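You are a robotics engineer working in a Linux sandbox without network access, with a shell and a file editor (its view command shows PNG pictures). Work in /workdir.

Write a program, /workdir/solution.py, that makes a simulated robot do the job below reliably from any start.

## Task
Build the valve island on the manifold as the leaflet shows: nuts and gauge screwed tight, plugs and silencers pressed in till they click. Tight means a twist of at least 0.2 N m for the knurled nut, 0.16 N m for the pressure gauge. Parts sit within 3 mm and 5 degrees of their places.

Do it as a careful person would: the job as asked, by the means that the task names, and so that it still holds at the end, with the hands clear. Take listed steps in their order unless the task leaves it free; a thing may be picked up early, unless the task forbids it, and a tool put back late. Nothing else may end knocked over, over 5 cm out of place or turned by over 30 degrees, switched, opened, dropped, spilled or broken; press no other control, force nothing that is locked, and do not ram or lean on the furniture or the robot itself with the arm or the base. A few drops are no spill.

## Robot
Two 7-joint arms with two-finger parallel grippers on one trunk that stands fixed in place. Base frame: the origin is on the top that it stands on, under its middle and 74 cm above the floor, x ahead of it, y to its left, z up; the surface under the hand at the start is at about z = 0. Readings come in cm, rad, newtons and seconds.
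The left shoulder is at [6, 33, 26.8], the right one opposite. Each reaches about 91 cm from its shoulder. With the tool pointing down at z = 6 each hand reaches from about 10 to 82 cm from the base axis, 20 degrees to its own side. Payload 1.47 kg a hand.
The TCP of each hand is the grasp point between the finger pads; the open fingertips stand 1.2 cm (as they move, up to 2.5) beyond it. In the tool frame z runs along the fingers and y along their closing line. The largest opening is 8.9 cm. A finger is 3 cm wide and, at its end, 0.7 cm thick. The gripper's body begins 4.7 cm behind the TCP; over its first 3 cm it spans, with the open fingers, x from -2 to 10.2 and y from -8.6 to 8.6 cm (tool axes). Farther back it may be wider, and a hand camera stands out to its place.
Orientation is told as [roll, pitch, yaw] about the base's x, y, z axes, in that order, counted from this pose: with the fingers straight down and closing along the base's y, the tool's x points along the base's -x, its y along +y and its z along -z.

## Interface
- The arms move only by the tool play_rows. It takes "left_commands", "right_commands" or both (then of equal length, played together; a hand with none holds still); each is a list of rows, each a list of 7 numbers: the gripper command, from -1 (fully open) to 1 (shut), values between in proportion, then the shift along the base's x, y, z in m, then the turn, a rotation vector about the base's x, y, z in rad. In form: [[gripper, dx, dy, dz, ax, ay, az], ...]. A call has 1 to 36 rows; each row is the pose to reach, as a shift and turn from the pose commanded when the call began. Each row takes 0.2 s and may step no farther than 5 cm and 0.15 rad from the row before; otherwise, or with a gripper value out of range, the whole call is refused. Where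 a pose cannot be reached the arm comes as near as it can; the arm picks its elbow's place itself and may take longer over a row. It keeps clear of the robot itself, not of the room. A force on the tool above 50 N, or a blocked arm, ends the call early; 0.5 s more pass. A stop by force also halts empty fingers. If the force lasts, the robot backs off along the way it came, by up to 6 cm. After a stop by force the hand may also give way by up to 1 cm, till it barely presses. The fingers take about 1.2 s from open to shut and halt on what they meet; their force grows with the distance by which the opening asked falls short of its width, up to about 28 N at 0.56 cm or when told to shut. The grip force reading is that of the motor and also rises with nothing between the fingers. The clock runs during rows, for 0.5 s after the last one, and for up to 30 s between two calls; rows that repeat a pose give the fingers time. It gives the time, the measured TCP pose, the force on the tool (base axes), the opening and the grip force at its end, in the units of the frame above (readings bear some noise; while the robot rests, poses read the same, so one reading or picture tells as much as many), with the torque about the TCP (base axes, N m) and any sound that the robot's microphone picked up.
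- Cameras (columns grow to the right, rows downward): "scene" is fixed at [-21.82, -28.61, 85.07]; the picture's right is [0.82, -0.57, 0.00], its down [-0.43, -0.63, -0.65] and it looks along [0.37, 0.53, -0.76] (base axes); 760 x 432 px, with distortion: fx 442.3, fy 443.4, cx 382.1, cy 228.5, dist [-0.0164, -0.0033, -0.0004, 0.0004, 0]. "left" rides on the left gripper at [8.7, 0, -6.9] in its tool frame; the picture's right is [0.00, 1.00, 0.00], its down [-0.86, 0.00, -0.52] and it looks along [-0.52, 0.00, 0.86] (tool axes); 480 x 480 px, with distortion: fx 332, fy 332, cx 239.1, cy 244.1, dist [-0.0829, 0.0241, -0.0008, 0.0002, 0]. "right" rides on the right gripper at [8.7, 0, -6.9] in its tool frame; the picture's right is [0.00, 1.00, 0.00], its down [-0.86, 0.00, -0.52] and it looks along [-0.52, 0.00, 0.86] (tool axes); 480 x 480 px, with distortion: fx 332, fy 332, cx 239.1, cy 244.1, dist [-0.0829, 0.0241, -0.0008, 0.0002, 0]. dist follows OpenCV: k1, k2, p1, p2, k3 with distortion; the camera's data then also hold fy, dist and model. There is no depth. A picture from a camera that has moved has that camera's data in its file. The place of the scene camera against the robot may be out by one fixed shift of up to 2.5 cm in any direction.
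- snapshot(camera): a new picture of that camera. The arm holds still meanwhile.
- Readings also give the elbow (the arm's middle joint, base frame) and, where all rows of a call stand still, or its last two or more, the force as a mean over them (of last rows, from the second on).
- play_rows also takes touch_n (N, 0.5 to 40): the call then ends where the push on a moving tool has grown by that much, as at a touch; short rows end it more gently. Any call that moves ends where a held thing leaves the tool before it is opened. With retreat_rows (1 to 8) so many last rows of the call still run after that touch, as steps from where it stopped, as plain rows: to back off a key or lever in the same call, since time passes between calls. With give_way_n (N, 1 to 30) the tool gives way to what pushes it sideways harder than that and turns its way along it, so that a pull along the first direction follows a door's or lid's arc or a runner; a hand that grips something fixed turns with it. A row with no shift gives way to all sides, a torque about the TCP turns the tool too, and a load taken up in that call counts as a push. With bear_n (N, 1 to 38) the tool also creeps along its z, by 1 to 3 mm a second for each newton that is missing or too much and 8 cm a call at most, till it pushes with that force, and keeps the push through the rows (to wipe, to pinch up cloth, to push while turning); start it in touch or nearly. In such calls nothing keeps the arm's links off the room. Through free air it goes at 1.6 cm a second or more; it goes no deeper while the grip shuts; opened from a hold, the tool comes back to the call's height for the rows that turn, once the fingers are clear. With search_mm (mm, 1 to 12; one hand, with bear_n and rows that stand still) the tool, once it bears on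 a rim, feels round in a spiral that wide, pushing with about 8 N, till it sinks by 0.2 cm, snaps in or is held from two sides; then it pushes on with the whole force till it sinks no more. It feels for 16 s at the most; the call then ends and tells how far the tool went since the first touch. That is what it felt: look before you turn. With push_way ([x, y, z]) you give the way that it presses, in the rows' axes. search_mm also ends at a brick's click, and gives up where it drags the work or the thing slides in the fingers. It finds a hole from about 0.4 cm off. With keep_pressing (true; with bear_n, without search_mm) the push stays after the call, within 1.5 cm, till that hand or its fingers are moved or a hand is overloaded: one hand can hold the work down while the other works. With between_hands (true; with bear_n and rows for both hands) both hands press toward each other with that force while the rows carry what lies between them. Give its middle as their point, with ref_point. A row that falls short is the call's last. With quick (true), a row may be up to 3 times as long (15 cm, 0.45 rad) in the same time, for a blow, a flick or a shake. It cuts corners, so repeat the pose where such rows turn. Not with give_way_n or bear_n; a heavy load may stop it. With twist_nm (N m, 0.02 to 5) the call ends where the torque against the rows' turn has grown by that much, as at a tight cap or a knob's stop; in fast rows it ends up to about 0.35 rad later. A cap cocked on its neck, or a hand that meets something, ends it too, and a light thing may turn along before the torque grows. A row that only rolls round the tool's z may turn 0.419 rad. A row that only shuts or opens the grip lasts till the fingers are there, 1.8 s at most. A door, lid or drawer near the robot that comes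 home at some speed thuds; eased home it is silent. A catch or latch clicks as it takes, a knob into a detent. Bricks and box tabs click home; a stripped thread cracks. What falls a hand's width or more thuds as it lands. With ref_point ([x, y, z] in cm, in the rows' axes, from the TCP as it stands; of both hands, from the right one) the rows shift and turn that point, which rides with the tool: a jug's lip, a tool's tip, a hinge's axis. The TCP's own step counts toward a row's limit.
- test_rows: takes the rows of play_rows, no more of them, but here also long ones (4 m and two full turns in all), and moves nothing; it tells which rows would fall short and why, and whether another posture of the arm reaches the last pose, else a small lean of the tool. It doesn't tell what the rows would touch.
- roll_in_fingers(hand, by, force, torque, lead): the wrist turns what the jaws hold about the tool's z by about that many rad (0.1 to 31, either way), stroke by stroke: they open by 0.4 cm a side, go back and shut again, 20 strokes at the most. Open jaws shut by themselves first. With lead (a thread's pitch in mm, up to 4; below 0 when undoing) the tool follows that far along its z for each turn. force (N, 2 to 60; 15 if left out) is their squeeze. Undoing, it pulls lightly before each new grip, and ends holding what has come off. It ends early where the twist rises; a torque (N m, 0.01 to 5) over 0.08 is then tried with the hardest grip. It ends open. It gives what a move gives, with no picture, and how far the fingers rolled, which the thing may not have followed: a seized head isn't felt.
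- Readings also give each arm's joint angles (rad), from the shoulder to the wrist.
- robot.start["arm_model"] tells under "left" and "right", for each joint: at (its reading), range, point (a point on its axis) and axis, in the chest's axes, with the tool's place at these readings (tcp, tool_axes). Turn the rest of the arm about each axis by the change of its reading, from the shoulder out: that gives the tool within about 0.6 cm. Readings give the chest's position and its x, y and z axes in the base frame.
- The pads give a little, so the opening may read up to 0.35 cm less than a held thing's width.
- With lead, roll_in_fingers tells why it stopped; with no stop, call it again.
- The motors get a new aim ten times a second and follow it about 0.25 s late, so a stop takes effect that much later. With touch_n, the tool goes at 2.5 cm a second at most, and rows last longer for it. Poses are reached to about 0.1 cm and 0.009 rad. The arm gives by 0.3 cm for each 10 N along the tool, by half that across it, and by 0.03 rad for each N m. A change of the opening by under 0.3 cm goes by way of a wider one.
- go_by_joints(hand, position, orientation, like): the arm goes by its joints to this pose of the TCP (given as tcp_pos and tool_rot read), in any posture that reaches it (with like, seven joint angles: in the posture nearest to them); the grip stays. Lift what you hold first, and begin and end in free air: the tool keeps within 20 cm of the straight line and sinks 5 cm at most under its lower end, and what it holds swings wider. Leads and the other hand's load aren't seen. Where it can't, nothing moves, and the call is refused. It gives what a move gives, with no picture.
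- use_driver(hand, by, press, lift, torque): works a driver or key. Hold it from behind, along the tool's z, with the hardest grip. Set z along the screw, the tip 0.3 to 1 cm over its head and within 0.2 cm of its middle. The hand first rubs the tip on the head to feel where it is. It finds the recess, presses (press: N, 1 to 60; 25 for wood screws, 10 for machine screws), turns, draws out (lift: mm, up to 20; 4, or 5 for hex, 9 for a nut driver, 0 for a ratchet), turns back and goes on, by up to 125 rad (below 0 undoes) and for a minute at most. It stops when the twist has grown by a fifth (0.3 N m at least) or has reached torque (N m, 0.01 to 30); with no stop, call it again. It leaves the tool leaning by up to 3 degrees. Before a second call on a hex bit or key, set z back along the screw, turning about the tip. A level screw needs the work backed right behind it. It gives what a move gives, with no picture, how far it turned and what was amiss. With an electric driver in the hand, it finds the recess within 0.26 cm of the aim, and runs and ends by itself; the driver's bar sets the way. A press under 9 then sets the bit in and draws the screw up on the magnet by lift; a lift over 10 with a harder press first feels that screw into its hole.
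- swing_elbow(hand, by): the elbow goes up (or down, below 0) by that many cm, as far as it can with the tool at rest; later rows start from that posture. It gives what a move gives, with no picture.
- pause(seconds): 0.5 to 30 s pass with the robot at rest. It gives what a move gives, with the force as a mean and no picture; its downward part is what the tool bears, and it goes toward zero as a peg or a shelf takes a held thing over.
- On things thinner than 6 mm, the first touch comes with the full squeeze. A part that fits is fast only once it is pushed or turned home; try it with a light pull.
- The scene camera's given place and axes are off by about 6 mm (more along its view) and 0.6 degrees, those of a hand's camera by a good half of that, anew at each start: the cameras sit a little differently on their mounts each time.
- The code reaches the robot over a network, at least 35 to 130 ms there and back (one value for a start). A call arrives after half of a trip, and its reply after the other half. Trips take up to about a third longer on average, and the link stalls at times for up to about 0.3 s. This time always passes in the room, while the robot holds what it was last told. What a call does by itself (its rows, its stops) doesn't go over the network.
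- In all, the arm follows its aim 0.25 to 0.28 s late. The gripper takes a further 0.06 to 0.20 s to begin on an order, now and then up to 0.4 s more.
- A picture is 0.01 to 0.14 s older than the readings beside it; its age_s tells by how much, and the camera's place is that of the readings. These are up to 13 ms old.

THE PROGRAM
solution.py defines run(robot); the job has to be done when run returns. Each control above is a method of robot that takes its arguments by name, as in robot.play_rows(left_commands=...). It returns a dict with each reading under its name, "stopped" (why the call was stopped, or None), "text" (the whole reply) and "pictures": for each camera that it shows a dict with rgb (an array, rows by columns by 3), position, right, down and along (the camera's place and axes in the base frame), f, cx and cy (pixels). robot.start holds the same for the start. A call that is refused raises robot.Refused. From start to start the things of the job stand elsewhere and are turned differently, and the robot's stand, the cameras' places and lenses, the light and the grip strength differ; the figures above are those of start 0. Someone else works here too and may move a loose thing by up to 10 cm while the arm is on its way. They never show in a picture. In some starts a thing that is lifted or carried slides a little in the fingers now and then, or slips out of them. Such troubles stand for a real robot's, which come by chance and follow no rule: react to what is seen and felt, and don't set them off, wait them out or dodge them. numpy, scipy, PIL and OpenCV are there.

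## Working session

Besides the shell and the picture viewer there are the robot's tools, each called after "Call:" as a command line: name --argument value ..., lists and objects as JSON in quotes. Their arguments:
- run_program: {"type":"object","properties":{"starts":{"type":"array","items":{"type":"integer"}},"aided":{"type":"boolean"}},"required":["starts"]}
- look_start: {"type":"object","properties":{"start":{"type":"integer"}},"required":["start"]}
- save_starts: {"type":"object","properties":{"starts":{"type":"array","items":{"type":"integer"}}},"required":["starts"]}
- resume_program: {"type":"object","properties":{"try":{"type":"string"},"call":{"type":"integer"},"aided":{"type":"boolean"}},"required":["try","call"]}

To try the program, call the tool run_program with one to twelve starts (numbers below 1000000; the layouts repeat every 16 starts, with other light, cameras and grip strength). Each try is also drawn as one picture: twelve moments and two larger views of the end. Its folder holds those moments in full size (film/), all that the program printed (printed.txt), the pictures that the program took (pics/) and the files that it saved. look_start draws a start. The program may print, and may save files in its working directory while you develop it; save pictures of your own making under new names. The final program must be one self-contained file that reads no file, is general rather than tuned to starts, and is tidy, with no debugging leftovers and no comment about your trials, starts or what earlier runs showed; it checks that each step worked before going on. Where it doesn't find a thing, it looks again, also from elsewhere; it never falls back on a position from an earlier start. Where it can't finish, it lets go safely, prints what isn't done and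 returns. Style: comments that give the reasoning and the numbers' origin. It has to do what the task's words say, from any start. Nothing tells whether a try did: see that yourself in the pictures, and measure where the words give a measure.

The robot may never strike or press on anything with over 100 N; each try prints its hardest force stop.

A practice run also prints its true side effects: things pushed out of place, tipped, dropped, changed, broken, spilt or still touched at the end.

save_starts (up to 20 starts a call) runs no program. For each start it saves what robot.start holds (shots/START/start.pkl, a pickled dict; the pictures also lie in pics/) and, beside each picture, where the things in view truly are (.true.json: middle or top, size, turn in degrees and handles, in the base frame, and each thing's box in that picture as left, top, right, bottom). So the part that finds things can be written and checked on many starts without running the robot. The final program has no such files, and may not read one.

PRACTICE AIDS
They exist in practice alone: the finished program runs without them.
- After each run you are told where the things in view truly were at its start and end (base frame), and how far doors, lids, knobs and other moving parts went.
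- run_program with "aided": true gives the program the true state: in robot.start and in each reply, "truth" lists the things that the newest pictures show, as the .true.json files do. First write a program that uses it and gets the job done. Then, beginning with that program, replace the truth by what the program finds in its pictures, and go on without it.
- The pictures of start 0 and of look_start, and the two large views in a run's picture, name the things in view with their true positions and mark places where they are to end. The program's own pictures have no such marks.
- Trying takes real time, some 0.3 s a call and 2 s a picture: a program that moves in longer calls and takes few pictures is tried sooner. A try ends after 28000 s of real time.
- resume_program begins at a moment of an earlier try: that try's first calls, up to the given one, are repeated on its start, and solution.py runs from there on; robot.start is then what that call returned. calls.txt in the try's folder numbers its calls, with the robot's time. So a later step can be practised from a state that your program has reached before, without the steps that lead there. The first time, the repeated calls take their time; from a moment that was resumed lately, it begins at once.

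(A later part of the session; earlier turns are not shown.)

Call:
run_program --starts '[96,99,100,101,109,111,90,98]' --aided true

```text
start 96: the program ran to its end; ended at 65 s after 37 calls; force stops 0; side effects: none; picture: runs/025_start96/film.png
truly, at the start (base frame, cm): blue lift valve middle [34.8, 36.2, 1.8], turned -104.0 degrees; black coil middle [31.2, 46.7, 1.4], turned 67.0 degrees; gold stroke valve middle [33.1, 24.6, 1.8], turned -4.0 degrees; gold stroke valve middle [13.2, 71.2, 1.8], turned 139.0 degrees; black coil middle [40.6, 49.0, 1.4], turned -51.0 degrees; blue lift valve middle [6.8, 52.1, 1.8], turned -136.0 degrees; black coil middle [28.0, 65.0, 1.4], turned 53.0 degrees; knurled nut middle [26.2, -1.6, 2.8], turned -76.0 degrees; grey plug middle [8.9, 8.0, 1.6], turned -60.0 degrees; knurled nut middle [19.1, -5.4, 2.8], turned -67.0 degrees; grey plug middle [10.8, -18.4, 1.6], turned 100.0 degrees; knurled nut middle [21.7, -10.3, 2.8], turned -104.0 degrees; grey plug middle [29.0, 11.6, 1.6], turned 61.0 degrees; knurled nut middle [28.4, -10.9, 2.8], turned -122.0 degrees; grey plug middle [40.9, -6.0, 1.6], turned 156.0 degrees; white silencer middle [48.5, -7.5, 2.3], turned 4.0 degrees
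truly, at the end (base frame, cm): blue lift valve middle [34.8, 36.2, 1.8], turned -104.0 degrees; black coil middle [31.2, 46.7, 1.4], turned 67.0 degrees; gold stroke valve middle [33.1, 24.6, 1.8], turned -4.0 degrees; black coil middle [15.7, 49.9, 1.4], turned -26.0 degrees; black coil middle [40.6, 49.0, 1.4], turned -51.0 degrees; blue lift valve middle [6.8, 52.1, 1.8], turned -136.0 degrees; black coil middle [28.0, 65.0, 1.4], turned 53.0 degrees; knurled nut middle [26.2, -1.6, 2.8], turned -76.0 degrees; grey plug middle [8.9, 8.0, 1.6], turned -60.0 degrees; knurled nut middle [19.1, -5.4, 2.8], turned -67.0 degrees; grey plug middle [10.8, -18.4, 1.6], turned 100.0 degrees; knurled nut middle [21.7, -10.3, 2.8], turned -104.0 degrees; grey plug middle [29.0, 11.6, 1.6], turned 61.0 degrees; knurled nut middle [28.4, -10.9, 2.8], turned -122.0 degrees; grey plug middle [40.9, -6.0, 1.6], turned 156.0 degrees; white silencer middle [48.5, -7.5, 2.3], turned 4.0 degrees
Stopped, the left arm is refused its way. Not done: all of it.
done None 64.8

start 99: the program ran to its end; ended at 1941 s after 932 calls; force stops 0; side effects: none; picture: runs/025_start99/film.png
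truly, at the start (base frame, cm): blue lift valve middle [38.4, 54.1, 1.8], turned 23.0 degrees; black coil middle [17.4, 26.1, 1.4], turned -60.0 degrees; gold stroke valve middle [39.5, 37.5, 1.8], turned 25.0 degrees; black coil middle [24.5, 42.2, 1.4], turned 163.0 degrees; gold stroke valve middle [18.7, 58.9, 1.8], turned 82.0 degrees; black coil middle [36.7, 70.5, 1.4], turned -148.0 degrees; blue lift valve middle [49.0, 42.2, 1.8], turned -77.0 degrees; black coil middle [54.0, 58.6, 1.4], turned -119.0 degrees; knurled nut middle [37.0, -1.1, 2.8], turned -85.0 degrees; grey plug middle [48.5, -2.5, 1.6], turned -150.0 degrees; knurled nut middle [39.7, -9.8, 2.8], turned -73.0 degrees; grey plug middle [43.6, 17.1, 1.6], turned -33.0 degrees; knurled nut middle [31.7, -3.9, 2.8], turned -105.0 degrees; grey plug middle [40.2, 11.0, 1.6], turned -82.0 degrees; knurled nut middle [34.6, -14.1, 2.8], turned -78.0 degrees; grey plug middle [23.0, -3.2, 1.6], turned 163.0 degrees
truly, at the end (base frame, cm): blue lift valve middle [38.4, 54.1, 1.8], turned 23.0 degrees; black coil middle [17.4, 26.1, 1.4], turned -60.0 degrees; gold stroke valve middle [30.8, 26.8, 4.6], turned -90.0 degrees; black coil middle [24.5, 42.2, 1.4], turned 163.0 degrees; gold stroke valve middle [18.7, 58.9, 1.8], turned 82.0 degrees; black coil middle [31.2, 26.8, 7.2], turned -90.0 degrees; blue lift valve middle [30.7, 32.4, 4.6], turned -90.0 degrees; black coil middle [31.2, 32.4, 7.2], turned -90.0 degrees; knurled nut middle [33.4, 32.4, 9.4], turned 46.0 degrees; grey plug middle [28.2, 32.4, 9.4], turned -88.0 degrees; knurled nut middle [33.4, 26.8, 9.4], turned -43.0 degrees; grey plug middle [42.9, 20.7, 1.1], turned 159.0 degrees; knurled nut middle [31.7, -3.9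, 2.8], turned -105.0 degrees; grey plug middle [40.2, 11.0, 1.6], turned -82.0 degrees; knurled nut middle [34.6, -14.1, 2.8], turned -78.0 degrees; grey plug middle [23.0, -3.2, 1.6], turned 163.0 degrees
The valve island is built.
done 9 1941.5

start 100: the program ran to its end; ended at 2362 s after 1566 calls; force stops 0; side effects: none; picture: runs/025_start100/film.png
truly, at the start (base frame, cm): blue lift valve middle [46.9, 29.2, 1.8], turned -170.0 degrees; black coil middle [36.4, -3.0, 1.4], turned -148.0 degrees; gold stroke valve middle [12.4, -6.5, 1.8], turned 120.0 degrees; black coil middle [24.7, 5.1, 1.4], turned -84.0 degrees; gold stroke valve middle [14.4, 7.0, 1.8], turned 87.0 degrees; black coil middle [55.0, 10.8, 1.4], turned 140.0 degrees; blue lift valve middle [2.0, 11.9, 1.8], turned 94.0 degrees; black coil middle [32.4, 28.7, 1.4], turned -133.0 degrees; knurled nut middle [24.3, -47.5, 2.8], turned -100.0 degrees; grey plug middle [13.4, -45.4, 1.6], turned 25.0 degrees; knurled nut middle [28.7, -50.2, 2.8], turned -100.0 degrees; grey plug middle [14.3, -50.8, 1.6], turned -117.0 degrees; knurled nut middle [24.3, -60.2, 2.8], turned -70.0 degrees; grey plug middle [42.8, -50.5, 1.6], turned -172.0 degrees; knurled nut middle [23.5, -54.7, 2.8], turned -76.0 degrees; grey plug middle [31.2, -41.5, 1.6], turned 83.0 degrees
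truly, at the end (base frame, cm): blue lift valve middle [25.8, -12.6, 4.6], turned -90.0 degrees; black coil middle [36.4, -3.0, 1.4], turned -148.0 degrees; gold stroke valve middle [25.7, -18.2, 4.6], turned -90.0 degrees; black coil middle [24.7, 5.1, 1.4], turned -84.0 degrees; gold stroke valve middle [14.4, 7.0, 1.8], turned 87.0 degrees; black coil middle [55.0, 10.8, 1.4], turned 140.0 degrees; blue lift valve middle [2.0, 11.9, 1.8], turned 94.0 degrees; black coil middle [21.9, 20.0, 1.4], turned 90.0 degrees; knurled nut middle [24.3, -47.5, 2.8], turned -100.0 degrees; grey plug middle [13.4, -45.4, 1.6], turned 25.0 degrees; knurled nut middle [28.7, -50.2, 2.8], turned -100.0 degrees; grey plug middle [14.3, -50.8, 1.6], turned -117.0 degrees; knurled nut middle [24.3, -60.2, 2.8], turned -70.0 degrees; grey plug middle [42.8, -50.5, 1.6], turned -172.0 degrees; knurled nut middle [23.5, -54.7, 2.8], turned -76.0 degrees; grey plug middle [31.2, -41.5, 1.6], turned 83.0 degrees
FAILED gave up on the coil of station 1: the top of the coil of station 1 was 0.5 cm off its height
Stopped, gave up on the coil of station 1: the top of the coil of station 1 was 0.5 cm off its height. Not done: gold valve of station 3, blue valve of station 4, coil of station 1, coil of station 2, coil of station 3, coil of station 4, nut of station 1, nut of station 2, nut of station 3, nut of station 4, plug of station 1, plug of station 2, plug of station 3, plug of station 4, far silencer, near silencer, gauge.
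done 2 2362.4

start 101: the program ran to its end; ended at 3103 s after 1316 calls; force stops 0; side effects: none; picture: runs/025_start101/film.png
truly, at the start (base frame, cm): blue lift valve middle [40.2, 52.2, 1.8], turned -54.0 degrees; black coil middle [41.3, 40.9, 1.4], turned -14.0 degrees; gold stroke valve middle [11.4, 54.3, 1.8], turned -127.0 degrees; black coil middle [42.6, 26.0, 1.4], turned 62.0 degrees; gold stroke valve middle [62.6, 46.9, 1.8], turned -180.0 degrees; black coil middle [50.4, 64.1, 1.4], turned -58.0 degrees; blue lift valve middle [28.3, 70.1, 1.8], turned 153.0 degrees; black coil middle [19.3, 42.8, 1.4], turned 176.0 degrees; knurled nut middle [37.7, -2.2, 2.8], turned -91.0 degrees; knurled nut middle [36.6, -6.7, 2.8], turned -94.0 degrees; grey plug middle [28.4, -24.6, 1.6], turned -103.0 degrees; knurled nut middle [31.9, -6.2, 2.8], turned -109.0 degrees; grey plug middle [46.9, -20.4, 1.6], turned -119.0 degrees; knurled nut middle [35.6, -15.8, 2.8], turned -97.0 degrees; grey plug middle [22.5, -16.6, 1.1], turned -112.0 degrees; white silencer middle [33.9, -24.1, 2.3], turned 10.0 degrees
truly, at the end (base frame, cm): blue lift valve middle [30.8, 32.4, 4.6], turned -90.0 degrees; black coil middle [41.3, 40.9, 1.4], turned -14.0 degrees; gold stroke valve middle [11.4, 54.3, 1.8], turned -127.0 degrees; black coil middle [31.2, 32.4, 7.2], turned -90.0 degrees; gold stroke valve middle [30.8, 26.8, 4.6], turned -90.0 degrees; black coil middle [31.2, 26.8, 7.2], turned -90.0 degrees; black coil middle [19.3, 42.8, 1.4], turned 176.0 degrees; grey plug middle [28.2, 32.4, 9.4], turned -88.0 degrees; knurled nut middle [33.4, 32.4, 9.4], turned -69.0 degrees; grey plug middle [28.4, -24.6, 1.6],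 turned -103.0 degrees; knurled nut middle [31.9, -6.2, 2.8], turned -109.0 degrees; grey plug middle [46.9, -20.4, 1.6], turned -119.0 degrees; knurled nut middle [33.4, 26.8, 9.4], turned -66.0 degrees; grey plug middle [21.3, -15.9, 1.1], turned -123.0 degrees; white silencer middle [35.2, -39.8, 0.8], turned 7.0 degrees; white silencer middle [33.6, 38.8, 3.7], turned -94.0 degrees
FAILED gave up on the nut of station 1: no loose nut is to be seen
FAILED gave up on the far silencer: no loose silencer is to be seen
The valve island is built.
done 9 3102.6

start 109: the program ran to its end; ended at 1714 s after 869 calls; force stops 0; side effects: none; picture: runs/025_start109/film.png
truly, at the start (base frame, cm): blue lift valve middle [56.7, 72.1, 1.8], turned 139.0 degrees; black coil middle [47.1, 23.4, 1.4], turned -161.0 degrees; gold stroke valve middle [45.1, 45.7, 1.8], turned -1.0 degrees; gold stroke valve middle [34.4, 54.0, 1.8], turned 169.0 degrees; black coil middle [19.8, 47.1, 1.4], turned -81.0 degrees; blue lift valve middle [16.5, 68.3, 1.8], turned -34.0 degrees; black coil middle [42.3, 67.1, 1.4], turned 46.0 degrees; knurled nut middle [37.3, -2.1, 2.8], turned -81.0 degrees; grey plug middle [46.8, -3.7, 1.6], turned -112.0 degrees; knurled nut middle [28.2, -5.0, 2.8], turned -92.0 degrees; grey plug middle [24.8, -23.0, 1.6], turned -60.0 degrees; knurled nut middle [38.4, -10.5, 2.8], turned -99.0 degrees; grey plug middle [22.3, -12.9, 1.6], turned -67.0 degrees; knurled nut middle [31.2, -10.4, 2.8], turned -55.0 degrees; grey plug middle [18.1, -0.7, 1.6], turned -93.0 degrees; white silencer middle [20.4, 5.5, 2.3], turned 60.0 degrees
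truly, at the end (base frame, cm): blue lift valve middle [56.7, 72.1, 1.8], turned 139.0 degrees; black coil middle [31.2, 26.8, 7.2], turned -90.0 degrees; gold stroke valve middle [54.3, 20.7, 4.4], turned 81.0 degrees; black coil middle [19.4, 30.3, 1.4], turned 166.0 degrees; gold stroke valve middle [30.7, 26.8, 4.6], turned -90.0 degrees; black coil middle [19.8, 47.1, 1.4], turned -81.0 degrees; blue lift valve middle [30.7, 32.4, 4.6], turned -90.0 degrees; black coil middle [31.2, 32.3, 7.2], turned -87.0 degrees; knurled nut middle [33.4, 32.4, 9.4], turned 118.0 degrees; grey plug middle [28.2, 32.2, 9.4], turned -90.0 degrees; knurled nut middle [28.2, -5.0, 2.8], turned -92.0 degrees; grey plug middle [24.8, -23.0, 1.6], turned -60.0 degrees; knurled nut middle [33.4, 26.8, 9.4], turned 93.0 degrees; grey plug middle [22.3, -12.9, 1.6], turned -67.0 degrees; knurled nut middle [31.2, -10.4, 2.8], turned -55.0 degrees; grey plug middle [18.1, -0.7, 1.6], turned -93.0 degrees
FAILED gave up on the gold valve of station 2: no loose gold valve is to be seen
The valve island is built.
done 9 1713.9

start 111: the program ran to its end; ended at 2954 s after 1406 calls; force stops 0; side effects: none; picture: runs/025_start111/film.png
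truly, at the start (base frame, cm): blue lift valve middle [13.7, -8.6, 1.8], turned -129.0 degrees; black coil middle [47.9, 5.5, 1.4], turned 40.0 degrees; gold stroke valve middle [20.3, 16.0, 1.8], turned -97.0 degrees; black coil middle [52.5, 17.2, 1.4], turned 8.0 degrees; gold stroke valve middle [43.9, 31.1, 1.8], turned 163.0 degrees; black coil middle [36.4, 17.8, 1.4], turned -161.0 degrees; blue lift valve middle [4.0, 10.3, 1.8], turned -64.0 degrees; black coil middle [16.4, 3.2, 1.4], turned 35.0 degrees; knurled nut middle [24.4, -50.4, 2.8], turned -85.0 degrees; knurled nut middle [33.7, -49.0, 2.8], turned -111.0 degrees; grey plug middle [33.7, -29.3, 1.6], turned -162.0 degrees; knurled nut middle [34.7, -57.4, 2.8], turned -81.0 degrees; grey plug middle [40.4, -32.2, 1.6], turned 55.0 degrees; knurled nut middle [24.3, -55.9, 2.8], turned -80.0 degrees; grey plug middle [45.6, -58.6, 1.6], turned -83.0 degrees; white silencer middle [5.7, -56.4, 2.3], turned 60.0 degrees
truly, at the end (base frame, cm): blue lift valve middle [16.2, -8.6, 1.3], turned -19.0 degrees; black coil middle [26.2, -18.2, 7.2], turned -90.0 degrees; gold stroke valve middle [25.7, -18.2, 4.6], turned -90.0 degrees; black coil middle [52.5, 17.2, 1.4], turned 8.0 degrees; gold stroke valve middle [43.9, 31.1, 1.8], turned 163.0 degrees; black coil middle [36.4, 17.8, 1.4], turned -161.0 degrees; blue lift valve middle [25.7, -12.6, 4.6], turned -90.0 degrees; black coil middle [26.2, -12.6, 7.2], turned -90.0 degrees; knurled nut middle [24.5, -42.8, 1.1], turned -82.0 degrees; grey plug middle [16.8, -40.8, 1.1], turned -25.0 degrees; knurled nut middle [28.4, -12.6, 9.4], turned -66.0 degrees; grey plug middle [23.2, -12.6, 9.4], turned -90.0 degrees; knurled nut middle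 [73.6, -71.2, 1.1], turned 103.0 degrees; grey plug middle [41.5, -33.6, 1.1], turned 31.0 degrees; knurled nut middle [28.4, -18.2, 9.4], turned -33.0 degrees; grey plug middle [45.6, -58.6, 1.6], turned -83.0 degrees
FAILED gave up on the nut of station 1: no loose nut is to be seen
FAILED gave up on the nut of station 2: no loose nut is to be seen
The valve island is built.
done 9 2954.1

start 90: the program ran to its end; ended at 1880 s after 949 calls; force stops 0; side effects: air plug3 on the floor; picture: runs/025_start90/film.png
truly, at the start (base frame, cm): blue lift valve middle [20.0, 32.1, 1.8], turned 85.0 degrees; black coil middle [6.7, 9.2, 1.4], turned 101.0 degrees; gold stroke valve middle [44.3, 55.3, 1.8], turned 67.0 degrees; black coil middle [24.8, 60.5, 1.4], turned 2.0 degrees; black coil middle [39.6, 42.8, 1.4], turned 76.0 degrees; blue lift valve middle [10.5, 24.5, 1.8], turned -76.0 degrees; black coil middle [30.8, 36.3, 1.4], turned 173.0 degrees; knurled nut middle [29.6, -22.0, 2.8], turned -88.0 degrees; grey plug middle [9.0, -19.4, 1.8], turned 94.0 degrees; knurled nut middle [21.0, -22.3, 2.8], turned -87.0 degrees; grey plug middle [9.0, -8.7, 1.6], turned 93.0 degrees; knurled nut middle [21.5, -30.5, 2.8], turned -54.0 degrees; grey plug middle [40.1, -29.5, 1.6], turned 135.0 degrees; knurled nut middle [26.1, -35.5, 2.8], turned -79.0 degrees; grey plug middle [30.6, -45.8, 1.6], turned 36.0 degrees; white silencer middle [33.3, -10.0, 2.3], turned 33.0 degrees
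truly, at the end (base frame, cm): blue lift valve middle [20.7, 12.4, 4.6], turned -90.0 degrees; black coil middle [7.1, 8.6, 1.4], turned 107.0 degrees; gold stroke valve middle [20.7, 6.8, 4.6], turned -90.0 degrees; black coil middle [24.8, 60.5, 1.4], turned 2.0 degrees; gold stroke valve middle [7.4, 53.1, 1.8], turned 152.0 degrees; black coil middle [21.2, 6.8, 7.2], turned -90.0 degrees; blue lift valve middle [4.1, 11.5, 1.3], turned -15.0 degrees; black coil middle [21.2, 12.4, 7.2], turned -90.0 degrees; knurled nut middle [23.4, 6.8, 9.4], turned 114.0 degrees; grey plug middle [9.0, -19.4, 1.8], turned 94.0 degrees; knurled nut middle [23.4, 12.4, 9.4], turned 140.0 degrees; grey plug middle [18.2, 12.4, 9.4], turned -90.0 degrees; knurled nut middle [21.5, -30.5, 2.8], turned -54.0 degrees; knurled nut middle [26.1, -35.5, 2.8], turned -79.0 degrees; grey plug middle [30.6, -45.8, 1.6], turned 36.0 degrees; white silencer middle [23.6, 18.8, 3.7], turned 110.0 degrees
FAILED gave up on the blue valve of station 1: no hand gets at a blue valve
FAILED gave up on the plug of station 1: no loose plug is to be seen
The valve island is built.
done 9 1880.0

start 98: the program ran to its end; ended at 2155 s after 1041 calls; force stops 1, the hardest at 50 N; side effects: none; picture: runs/025_start98/film.png
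truly, at the start (base frame, cm): blue lift valve middle [40.9, 2.6, 1.8], turned 91.0 degrees; black coil middle [11.7, -5.4, 1.4], turned -60.0 degrees; black coil middle [41.4, -17.7, 1.4], turned -89.0 degrees; gold stroke valve middle [4.6, 12.5, 1.8], turned -176.0 degrees; black coil middle [18.4, 24.7, 1.4], turned 133.0 degrees; blue lift valve middle [50.6, 8.5, 1.8], turned -2.0 degrees; black coil middle [30.2, 33.4, 1.4], turned -93.0 degrees; knurled nut middle [34.7, -49.3, 2.8], turned -95.0 degrees; grey plug middle [41.9, -48.4, 1.8], turned -21.0 degrees; knurled nut middle [28.3, -49.6, 2.8], turned -92.0 degrees; grey plug middle [13.4, -48.6, 1.6], turned 175.0 degrees; knurled nut middle [27.4, -57.4, 2.8], turned -56.0 degrees; grey plug middle [17.7, -68.9, 1.6], turned 85.0 degrees; knurled nut middle [23.2, -49.9, 2.8], turned -93.0 degrees; grey plug middle [40.9, -39.8, 1.6], turned 99.0 degrees; white silencer middle [19.0, -57.5, 2.3], turned -23.0 degrees
truly, at the end (base frame, cm): blue lift valve middle [40.9, 2.6, 1.8], turned 91.0 degrees; black coil middle [26.2, -18.2, 7.2], turned -90.0 degrees; gold stroke valve middle [4.9, -5.8, 1.3], turned -163.0 degrees; black coil middle [26.2, -12.6, 7.2], turned -90.0 degrees; gold stroke valve middle [25.8, -18.2, 4.6], turned -89.0 degrees; black coil middle [18.4, 24.7, 1.4], turned 133.0 degrees; blue lift valve middle [25.8, -12.6, 4.6], turned -90.0 degrees; black coil middle [30.2, 33.4, 1.4], turned -93.0 degrees; knurled nut middle [35.0, -49.1, 2.8], turned -91.0 degrees; grey plug middle [41.9, -48.4, 1.8], turned -21.0 degrees; knurled nut middle [28.7, -49.5, 2.8], turned -98.0 degrees; grey plug middle [13.3, -47.2, 1.1], turned 174.0 degrees; knurled nut middle [28.4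, -18.2, 9.4], turned -24.0 degrees; grey plug middle [23.3, -12.5, 9.4], turned -90.0 degrees; knurled nut middle [28.4, -12.6, 9.4], turned -79.0 degrees; grey plug middle [47.0, -40.3, 1.4], turned -178.0 degrees
FAILED gave up on the gold valve of station 2: no hand gets at a gold valve
FAILED gave up on the plug of station 1: no loose plug is to be seen
The valve island is built.
done 9 2154.5
```

```bash
cd /workdir; tail -12 runs/025_start96/log.txt | cut -c1-260; for s in 99 100 101 109 111 90 98; do echo "== $s"; grep -hE "DROPPED|TROUBLE|FAILED|shove|SLIP|SEAT " runs/025_start$s/log.txt | grep -v "on purpose" | cut -c1-110 | awk '{k=$0; sub(/^ *[0-9.]+ +/,"",k); if (k!=p) printf "%s; ", $1" "k; p=k}' | cut -c1-2600; echo; done
```

```text
Refused: it found no way there; nothing moved
  57.5      l go dq 0.02 [19.48, 28.39, 14.98] err [-0.02  0.04  0.02] F [-0.5, 1.0, 0.0] Tz 0.00 op 8.85 0.00 q3,7 -0.02 -0.97  
  57.5    refused left False [-0.12 -0.92 -0.02  2.97  0.26  1.45 -0.97] [-0.55 -1.1   0.    3.08  0.46  1.47 -2.23] t["refused"])
Refused: it found no way there; nothing moved
  59.2      l go dq 0.01 [20.16, 28.96, 14.88] err [-0.03 -0.03  0.03] F [-0.1, 0.3, -0.5] Tz 0.01 op 8.85 0.10 q3,7 -0.00 -1.61  
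  59.2    refused left False [-0.34 -1.01 -0.    3.02  0.37  1.46 -1.61] [-0.55 -1.1   0.    3.08  0.46  1.47 -2.23] t["refused"])
Refused: it found no way there; nothing moved
  60.5      l go dq 0.02 [20.7, 29.43, 14.81] err [ 0.02  0.02 -0.01] F [-0.3, 0.6, 0.0] Tz -0.01 op 8.85 0.00 q3,7 0.01 -1.94  
  60.5    refused left False [-0.46 -1.05  0.01  3.05  0.42  1.47 -1.94] [-0.55 -1.1   0.    3.08  0.46  1.47 -2.23] t["refused"])
Refused: it found no way there; nothing moved
  61.7      l rows2  [21.01, 29.73, 14.82] err [0. 0. 0.] F [-0.4, -0.1, -0.2] Tz 0.01 op 8.85 0.00 q3,7 -0.06 -2.07  ["left hand out of reach, approached as far as the arm can: row 2 (row 2: the arm would meet the robot's body; short by 0.3 cm and 0.105 rad)"
  64.8      l go dq 0.02 [27.12, 54.06, 35.97] err [-0.06  0.03 -0.05] F [-0.3, -0.8, 0.0] Tz -0.02 op 8.85 0.00 q3,7 -0.74 -0.02  
== 99
74.6 SEAT blue valve of station 1; 127.8 DROPPED blue valve [44.75 46.96 14.33]; 167.5 SEAT gold valve of station 2; 187.6 DROPPED gold valve [38.38 34.03 18.21]; 223.1 TROUBLE the gold valve is not between the fingers as it should be; 441.8 SLIP merit 0.77 [-0.19 -0.   -0.16] [-0.    0.03 -0.  ] TRUTH off [ 0.06  0.05 -0.06] dyaw 0.4 tilt ; 458.1 SEAT coil of station 1; 484.8 DROPPED coil [58.96 62.27 11.89]; 557.3 SLIP merit 0.73 [ 0.01  0.   -0.32] [-0.  0.  0.] TRUTH off [ 0.11 -0.02  0.  ] dyaw 0.2 tilt 0.3/0; 571.0 SEAT coil of station 2; 609.6 SEAT nut of station 1; 634.4 DROPPED nut [36.53 -2.72 15.17]; 662.9 TROUBLE the nut is not between the fingers as it should be; 771.1 SLIP merit 0.64 [-0.17  0.4  -0.02] [0.18 0.07 0.  ] TRUTH off [-0.05  0.18  0.03] dyaw 157.8 tilt 1; 893.1 SEAT nut of station 2; 914.9 DROPPED nut [ 42.99 -11.83  18.9 ]; 1125.3 SEAT plug of station 1; 1148.1 DROPPED plug [53.31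  1.7  17.34]; 1190.7 TROUBLE no loose plug is to be seen; 1352.3 TROUBLE the plug is not between the fingers as it should be; 1476.6 SEAT far silencer; 1498.2 DROPPED silencer [23.38 11.46 18.1 ]; 1550.7 SEAT gauge; 1579.5 DROPPED gauge [12.83 -6.58 14.2 ]; 

== 100
64.7 SEAT blue valve of station 1; 112.5 DROPPED blue valve [49.05 33.11 17.85]; 207.6 SEAT gold valve of station 2; 225.9 DROPPED gold valve [10.79 -8.19 16.18]; 308.0 TROUBLE the gold valve of station 2 sticks 5.2 cm above its place; 354.4 SEAT coil of station 1; 373.9 DROPPED coil [28.14 28.34 12.52]; 697.6 TROUBLE the top of the coil of station 1 was 0.6 cm off its height; 758.5 TROUBLE the top of the coil of station 1 was 0.5 cm off its height; 874.9 TROUBLE the top of the coil of station 1 was 0.6 cm off its height; 1051.1 TROUBLE the top of the coil of station 1 was 0.5 cm off its height; 1226.6 TROUBLE the top of the coil of station 1 was 0.6 cm off its height; 1285.8 TROUBLE the top of the coil of station 1 was 0.5 cm off its height; 1469.3 FAILED gave up on the coil of station 1: the top of the coil of station 1 was 0.5 cm off its height; 1469.3 SEAT coil of station 1; 1525.9 TROUBLE the top of the coil of station 1 was 0.5 cm off its height; 1638.8 TROUBLE the top of the coil of station 1 was 0.6 cm off its height; 1695.5 TROUBLE the top of the coil of station 1 was 0.5 cm off its height; 

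== 101
77.2 SEAT blue valve of station 1; 168.0 DROPPED blue valve [43.59 55.09 17.02]; 275.6 SEAT gold valve of station 2; 302.8 DROPPED gold valve [59.73 50.49 11.88]; 343.8 SEAT coil of station 1; 366.4 DROPPED coil [40.79 30.26 14.1 ]; 472.9 SEAT coil of station 2; 509.9 SEAT nut of station 1; 534.7 DROPPED nut [36.02 -1.88 20.92]; 660.7 TROUBLE no loose nut is to be seen; 1064.0 FAILED gave up on the nut of station 1: no loose nut is to be seen; 1064.0 SEAT nut of station 1; 1197.0 SEAT nut of station 2; 1220.1 DROPPED nut [ 39.24 -12.48  15.41]; 1484.1 SEAT plug of station 1; 1506.3 DROPPED plug [17.81 14.31 16.6 ]; 1533.0 TROUBLE the left arm took another posture than the one asked; 1588.2 SEAT far silencer; 1626.5 DROPPED silencer [ 33.12 -25.15  18.26]; 1685.3 TROUBLE no loose silencer is to be seen; 2842.8 FAILED gave up on the far silencer: no loose silencer is to be seen; 2842.8 SEAT far silencer; 2878.8 SEAT gauge; 2900.6 DROPPED gauge [46.35 -0.98 18.32]; 2907.9 shove gauge [49.79  5.57  1.68] right cost 7.4 w0.0 1.0 at [49.76 11.01  3.21] lean 15 open 0.0 q [ ; 2928.8 shove gauge [48.71 -0.49  1.68] right cost 6.9 w0.0 1.0 at [47.65 -4.75  4.52] lean 15 open 0.0 q [ ; 2950.8 shove gauge [49.13  5.33  1.68] left cost 5.2 w0.0 0.6 at [49.59  1.28  4.3 ] lean 0 open 0.0 q [ 0.; 

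== 109
76.3 SEAT blue valve of station 1; 128.3 DROPPED blue valve [15.97 64.77 18.47]; 197.7 TROUBLE the blue valve has slipped out of the fingers; 299.9 SEAT gold valve of station 2; 323.5 DROPPED gold valve [48.2  43.03 14.65]; 356.0 TROUBLE no loose gold valve is to be seen; 750.9 FAILED gave up on the gold valve of station 2: no loose gold valve is to be seen; 750.9 SEAT gold valve of station 2; 796.3 SEAT coil of station 1; 818.6 DROPPED coil [41.79 64.76 13.49]; 856.0 TROUBLE the coil has slipped out of the fingers; 861.2 TROUBLE the right arm can't get there; 960.6 SEAT coil of station 2; 994.7 SEAT nut of station 1; 1018.5 DROPPED nut [34.28 -6.01 17.38]; 1166.5 SEAT nut of station 2; 1185.8 DROPPED nut [ 35.03 -14.11  20.12]; 1325.9 SEAT plug of station 1; 1344.4 DROPPED plug [45.14 -6.27 12.34]; 1400.8 SEAT far silencer; 1421.6 DROPPED silencer [21.53  8.34 18.76]; 1480.8 SEAT gauge; 1505.9 DROPPED gauge [ 53.8  -11.16  15.83]; 

== 111
63.0 SEAT blue valve of station 1; 113.8 TROUBLE the fingers shut to 0.0 cm on the plug; 136.3 TROUBLE the blue valve has slipped out of the fingers; 314.5 SEAT gold valve of station 2; 340.6 DROPPED gold valve [21.74 17.2  18.22]; 460.4 SLIP merit 0.57 [ 0.19  0.   -0.29] [-0.    0.06 -0.  ] TRUTH off [ 0.    0.04 -0.13] dyaw 0.2 tilt ; 489.7 SEAT coil of station 1; 512.0 DROPPED coil [16.25  7.45 17.89]; 550.7 TROUBLE the coil has slipped out of the fingers; 617.6 SEAT coil of station 2; 663.9 SEAT nut of station 1; 690.9 DROPPED nut [ 25.51 -50.66  15.34]; 748.9 TROUBLE no loose nut is to be seen; 1640.7 FAILED gave up on the nut of station 1: no loose nut is to be seen; 1640.7 SEAT nut of station 1; 1768.6 SEAT nut of station 2; 1791.6 DROPPED nut [ 37.07 -52.61  19.12]; 1822.6 TROUBLE no loose nut is to be seen; 2128.7 FAILED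 gave up on the nut of station 2: no loose nut is to be seen; 2128.7 SEAT nut of station 2; 2258.8 SEAT plug of station 1; 2278.1 DROPPED plug [ 36.25 -29.24  16.06]; 2610.7 TROUBLE the plug is not between the fingers as it should be; 2716.9 SEAT far silencer; 2741.3 DROPPED silencer [ 43.37 -65.29  13.84]; 2784.1 SEAT gauge; 2825.1 DROPPED gauge [ 44.55 -42.98  18.35]; 

== 90
69.8 SEAT blue valve of station 1; 102.3 shove blue valve [10.37 24.54  1.7 ] left cost 10.3 w0.0 2.0 at [17.27 24.93  3.28] lean 30 open 0.0; 172.4 DROPPED blue valve [-0.98 24.2  13.6 ]; 186.8 shove blue valve [ 4.03 11.48  1.28] no plan; 186.8 TROUBLE no hand gets at a blue valve; 186.8 shove blue valve [ 4.03 11.48  1.28] no plan; 186.8 TROUBLE no hand gets at a blue valve; 186.8 shove blue valve [ 4.03 11.48  1.28] no plan; 186.8 TROUBLE no hand gets at a blue valve; 186.8 shove blue valve [ 4.03 11.48  1.28] no plan; 186.8 TROUBLE no hand gets at a blue valve; 186.8 shove blue valve [ 4.03 11.48  1.28] no plan; 186.8 TROUBLE no hand gets at a blue valve; 186.8 shove blue valve [ 4.03 11.48  1.28] no plan; 186.8 TROUBLE no hand gets at a blue valve; 186.8 shove blue valve [ 4.03 11.48  1.28] no plan; 186.8 TROUBLE no hand gets at a blue valve; 186.8 shove blue valve [ 4.03 11.48  1.28] no plan; 186.8 TROUBLE no hand gets at a blue valve; 186.8 shove blue valve [ 4.03 11.48  1.28] no plan; 186.8 TROUBLE no hand gets at a blue valve; 186.8 shove blue valve [ 4.03 11.48  1.28] no plan; 186.8 TROUBLE no hand gets at a blue valve; 186.8 shove blue valve [ 4.03 11.48  1.28] no plan; 186.8 TROUBLE no hand gets at a blue valve; 186.8 shove blue valve [ 4.03 11.48  1.28] no plan; 186.8 TROUBLE no hand gets at a blue valve; 186.8 shove blue valve [ 4.03 11.48  1.28] no plan; 186.8 TROUBLE no hand gets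 at a blue valve; 186.8 shove blue valve [ 4.03 11.48  1.28] no plan; 186.8 TROUBLE no hand gets at a blue valve; 186.8 FAILED gave up on the blue valve of station 1: no hand gets at a blue valve; 186.8 SEAT blue valve of station 1; 247.9 SEAT gold valve of station 2; 274.3 DROPPED gold valve [39.72 55.44 17.27]; 280.8 shove gold valve [32.48 43.74  1.28] left cost 2.3 w0.0 0.4 at [34.76 40.32  2.99] lean 0 open 0.0 q; 390.3 SEAT coil of station 1; 410.3 DROPPED coil [28.12 32.54 13.51]; 449.5 SEAT coil of station 2; 486.3 SEAT nut of station 1; 507.0 DROPPED nut [ 21.24 -24.15  18.19]; 537.2 TROUBLE the nut has slipped out of the fingers; 620.9 TROUBLE no loose nut is to be seen; 873.8 SLIP merit 0.44 [-0.36  0.15  0.27] [0.01 0.01 0.  ] TRUTH off [ 0.02 -0.01 -0.03] dyaw 67.4 tilt 1.; 993.2 SEAT nut of station 2; 1016.2 DROPPED nut [ 33.66 -24.7   17.76]; 1161.3 SEAT plug of station 1; 1182.6 DROPPED plug [ 35.41 -34.7   19.56]; 1224.8 TROUBLE no loose plug is to be seen; 1575.0 FAILED gave up on the plug of station 1: no loose plug is to be seen; 1575.0 SEAT plug of station 1; 1613.7 SEAT far silencer; 1640.3 DROPPED silencer [ 29.28 -10.39  17.57]; 1673.2 SEA

== 98
62.5 SEAT blue valve of station 1; 88.3 TROUBLE the right arm stopped on its way: stopped (right hand): the force on the tool passed its limit ; 115.1 DROPPED blue valve [49.89  6.26 16.26]; 258.6 SEAT gold valve of station 2; 305.4 DROPPED gold valve [  8.56 -13.37  14.65]; 313.6 shove gold valve [ 4.87 -5.78  1.28] no plan; 313.6 TROUBLE no hand gets at a gold valve; 313.6 shove gold valve [ 4.87 -5.78  1.28] no plan; 313.6 TROUBLE no hand gets at a gold valve; 313.6 shove gold valve [ 4.87 -5.78  1.28] no plan; 313.6 TROUBLE no hand gets at a gold valve; 313.6 shove gold valve [ 4.87 -5.78  1.28] no plan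; 313.6 TROUBLE no hand gets at a gold valve; 313.6 shove gold valve [ 4.87 -5.78  1.28] no plan; 313.6 TROUBLE no hand gets at a gold valve; 313.6 shove gold valve [ 4.87 -5.78  1.28] no plan; 313.6 TROUBLE no hand gets at a gold valve; 313.6 shove gold valve [ 4.87 -5.78  1.28] no plan; 313.6 TROUBLE no hand gets at a gold valve; 313.6 shove gold valve [ 4.87 -5.78  1.28] no plan; 313.6 TROUBLE no hand gets at a gold valve; 313.6 shove gold valve [ 4.87 -5.78  1.28] no plan; 313.6 TROUBLE no hand gets at a gold valve; 313.6 shove gold valve [ 4.87 -5.78  1.28] no plan; 313.6 TROUBLE no hand gets at a gold valve; 313.6 shove gold valve [ 4.87 -5.78  1.28] no plan; 313.6 TROUBLE no hand gets at a gold valve; 313.6 shove gold valve [ 4.87 -5.78  1.28] no plan; 313.6 TROUBLE no hand gets at a gold valve; 313.6 shove gold valve [ 4.87 -5.78  1.28] no plan; 313.6 TROUBLE no hand gets at a gold valve; 313.6 shove gold valve [ 4.87 -5.78  1.28] no plan; 313.6 TROUBLE no hand gets at a gold valve; 313.6 FAILED gave up on the gold valve of station 2: no hand gets at a gold valve; 313.6 SEAT gold valve of station 2; 411.1 SEAT coil of station 1; 434.0 DROPPED coil [ 37.61 -16.75  15.52]; 467.9 SEAT coil of station 2; 499.3 SEAT nut of station 1; 523.8 DROPPED nut [ 24.66 -49.82  18.02]; 655.4 SEAT nut of station 2; 677.1 DROPPED nut [ 27.67 -60.66  16.45]; 711.5 TROUBLE the nut is not between the fingers as it should be; 861.6 SEAT plug of station 1; 882.5 DROPPED plug [ 38.28 -43.35  18.96]; 1786.2 TROUBLE no loose plug is to be seen; 1895.0 FAILED gave up on the plug of station 1: no loose plug is to be seen; 1895.0 SEAT plug of station 1; 1930.4 SEAT far silencer; 1952.1 DROPPED silencer [ 42.75 -29.96  16.38]; 1995.9 SEAT gauge; 2022.6 DROPPED gauge [ 57.74 -57.94  14.61]; 
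```

```bash
cd /workdir; wc -l dev/src/*; ls runs | tail -20
```

```text
    21 dev/src/00_head.py
    29 dev/src/05_debug.py
   168 dev/src/10_geometry.py
   183 dev/src/20_arm.py
   117 dev/src/30_picture.py
    54 dev/src/32_colours.py
   152 dev/src/33_shapes.py
    68 dev/src/35_kinds.py
    99 dev/src/36_manifold.py
    62 dev/src/38_edges.py
   158 dev/src/39_match.py
   125 dev/src/40_room.py
   343 dev/src/50_motion.py
   125 dev/src/60_survey.py
   240 dev/src/70_grasps.py
   444 dev/src/80_handling.py
   315 dev/src/85_job.py
    19 dev/src/90_run.py
  2722 total
023_start65
023_start66
024_start70
024_start71
024_start72
024_start73
024_start74
024_start75
024_start76
024_start78
024_start81
024_start82
025_start100
025_start101
025_start109
025_start111
025_start90
025_start96
025_start98
025_start99
```

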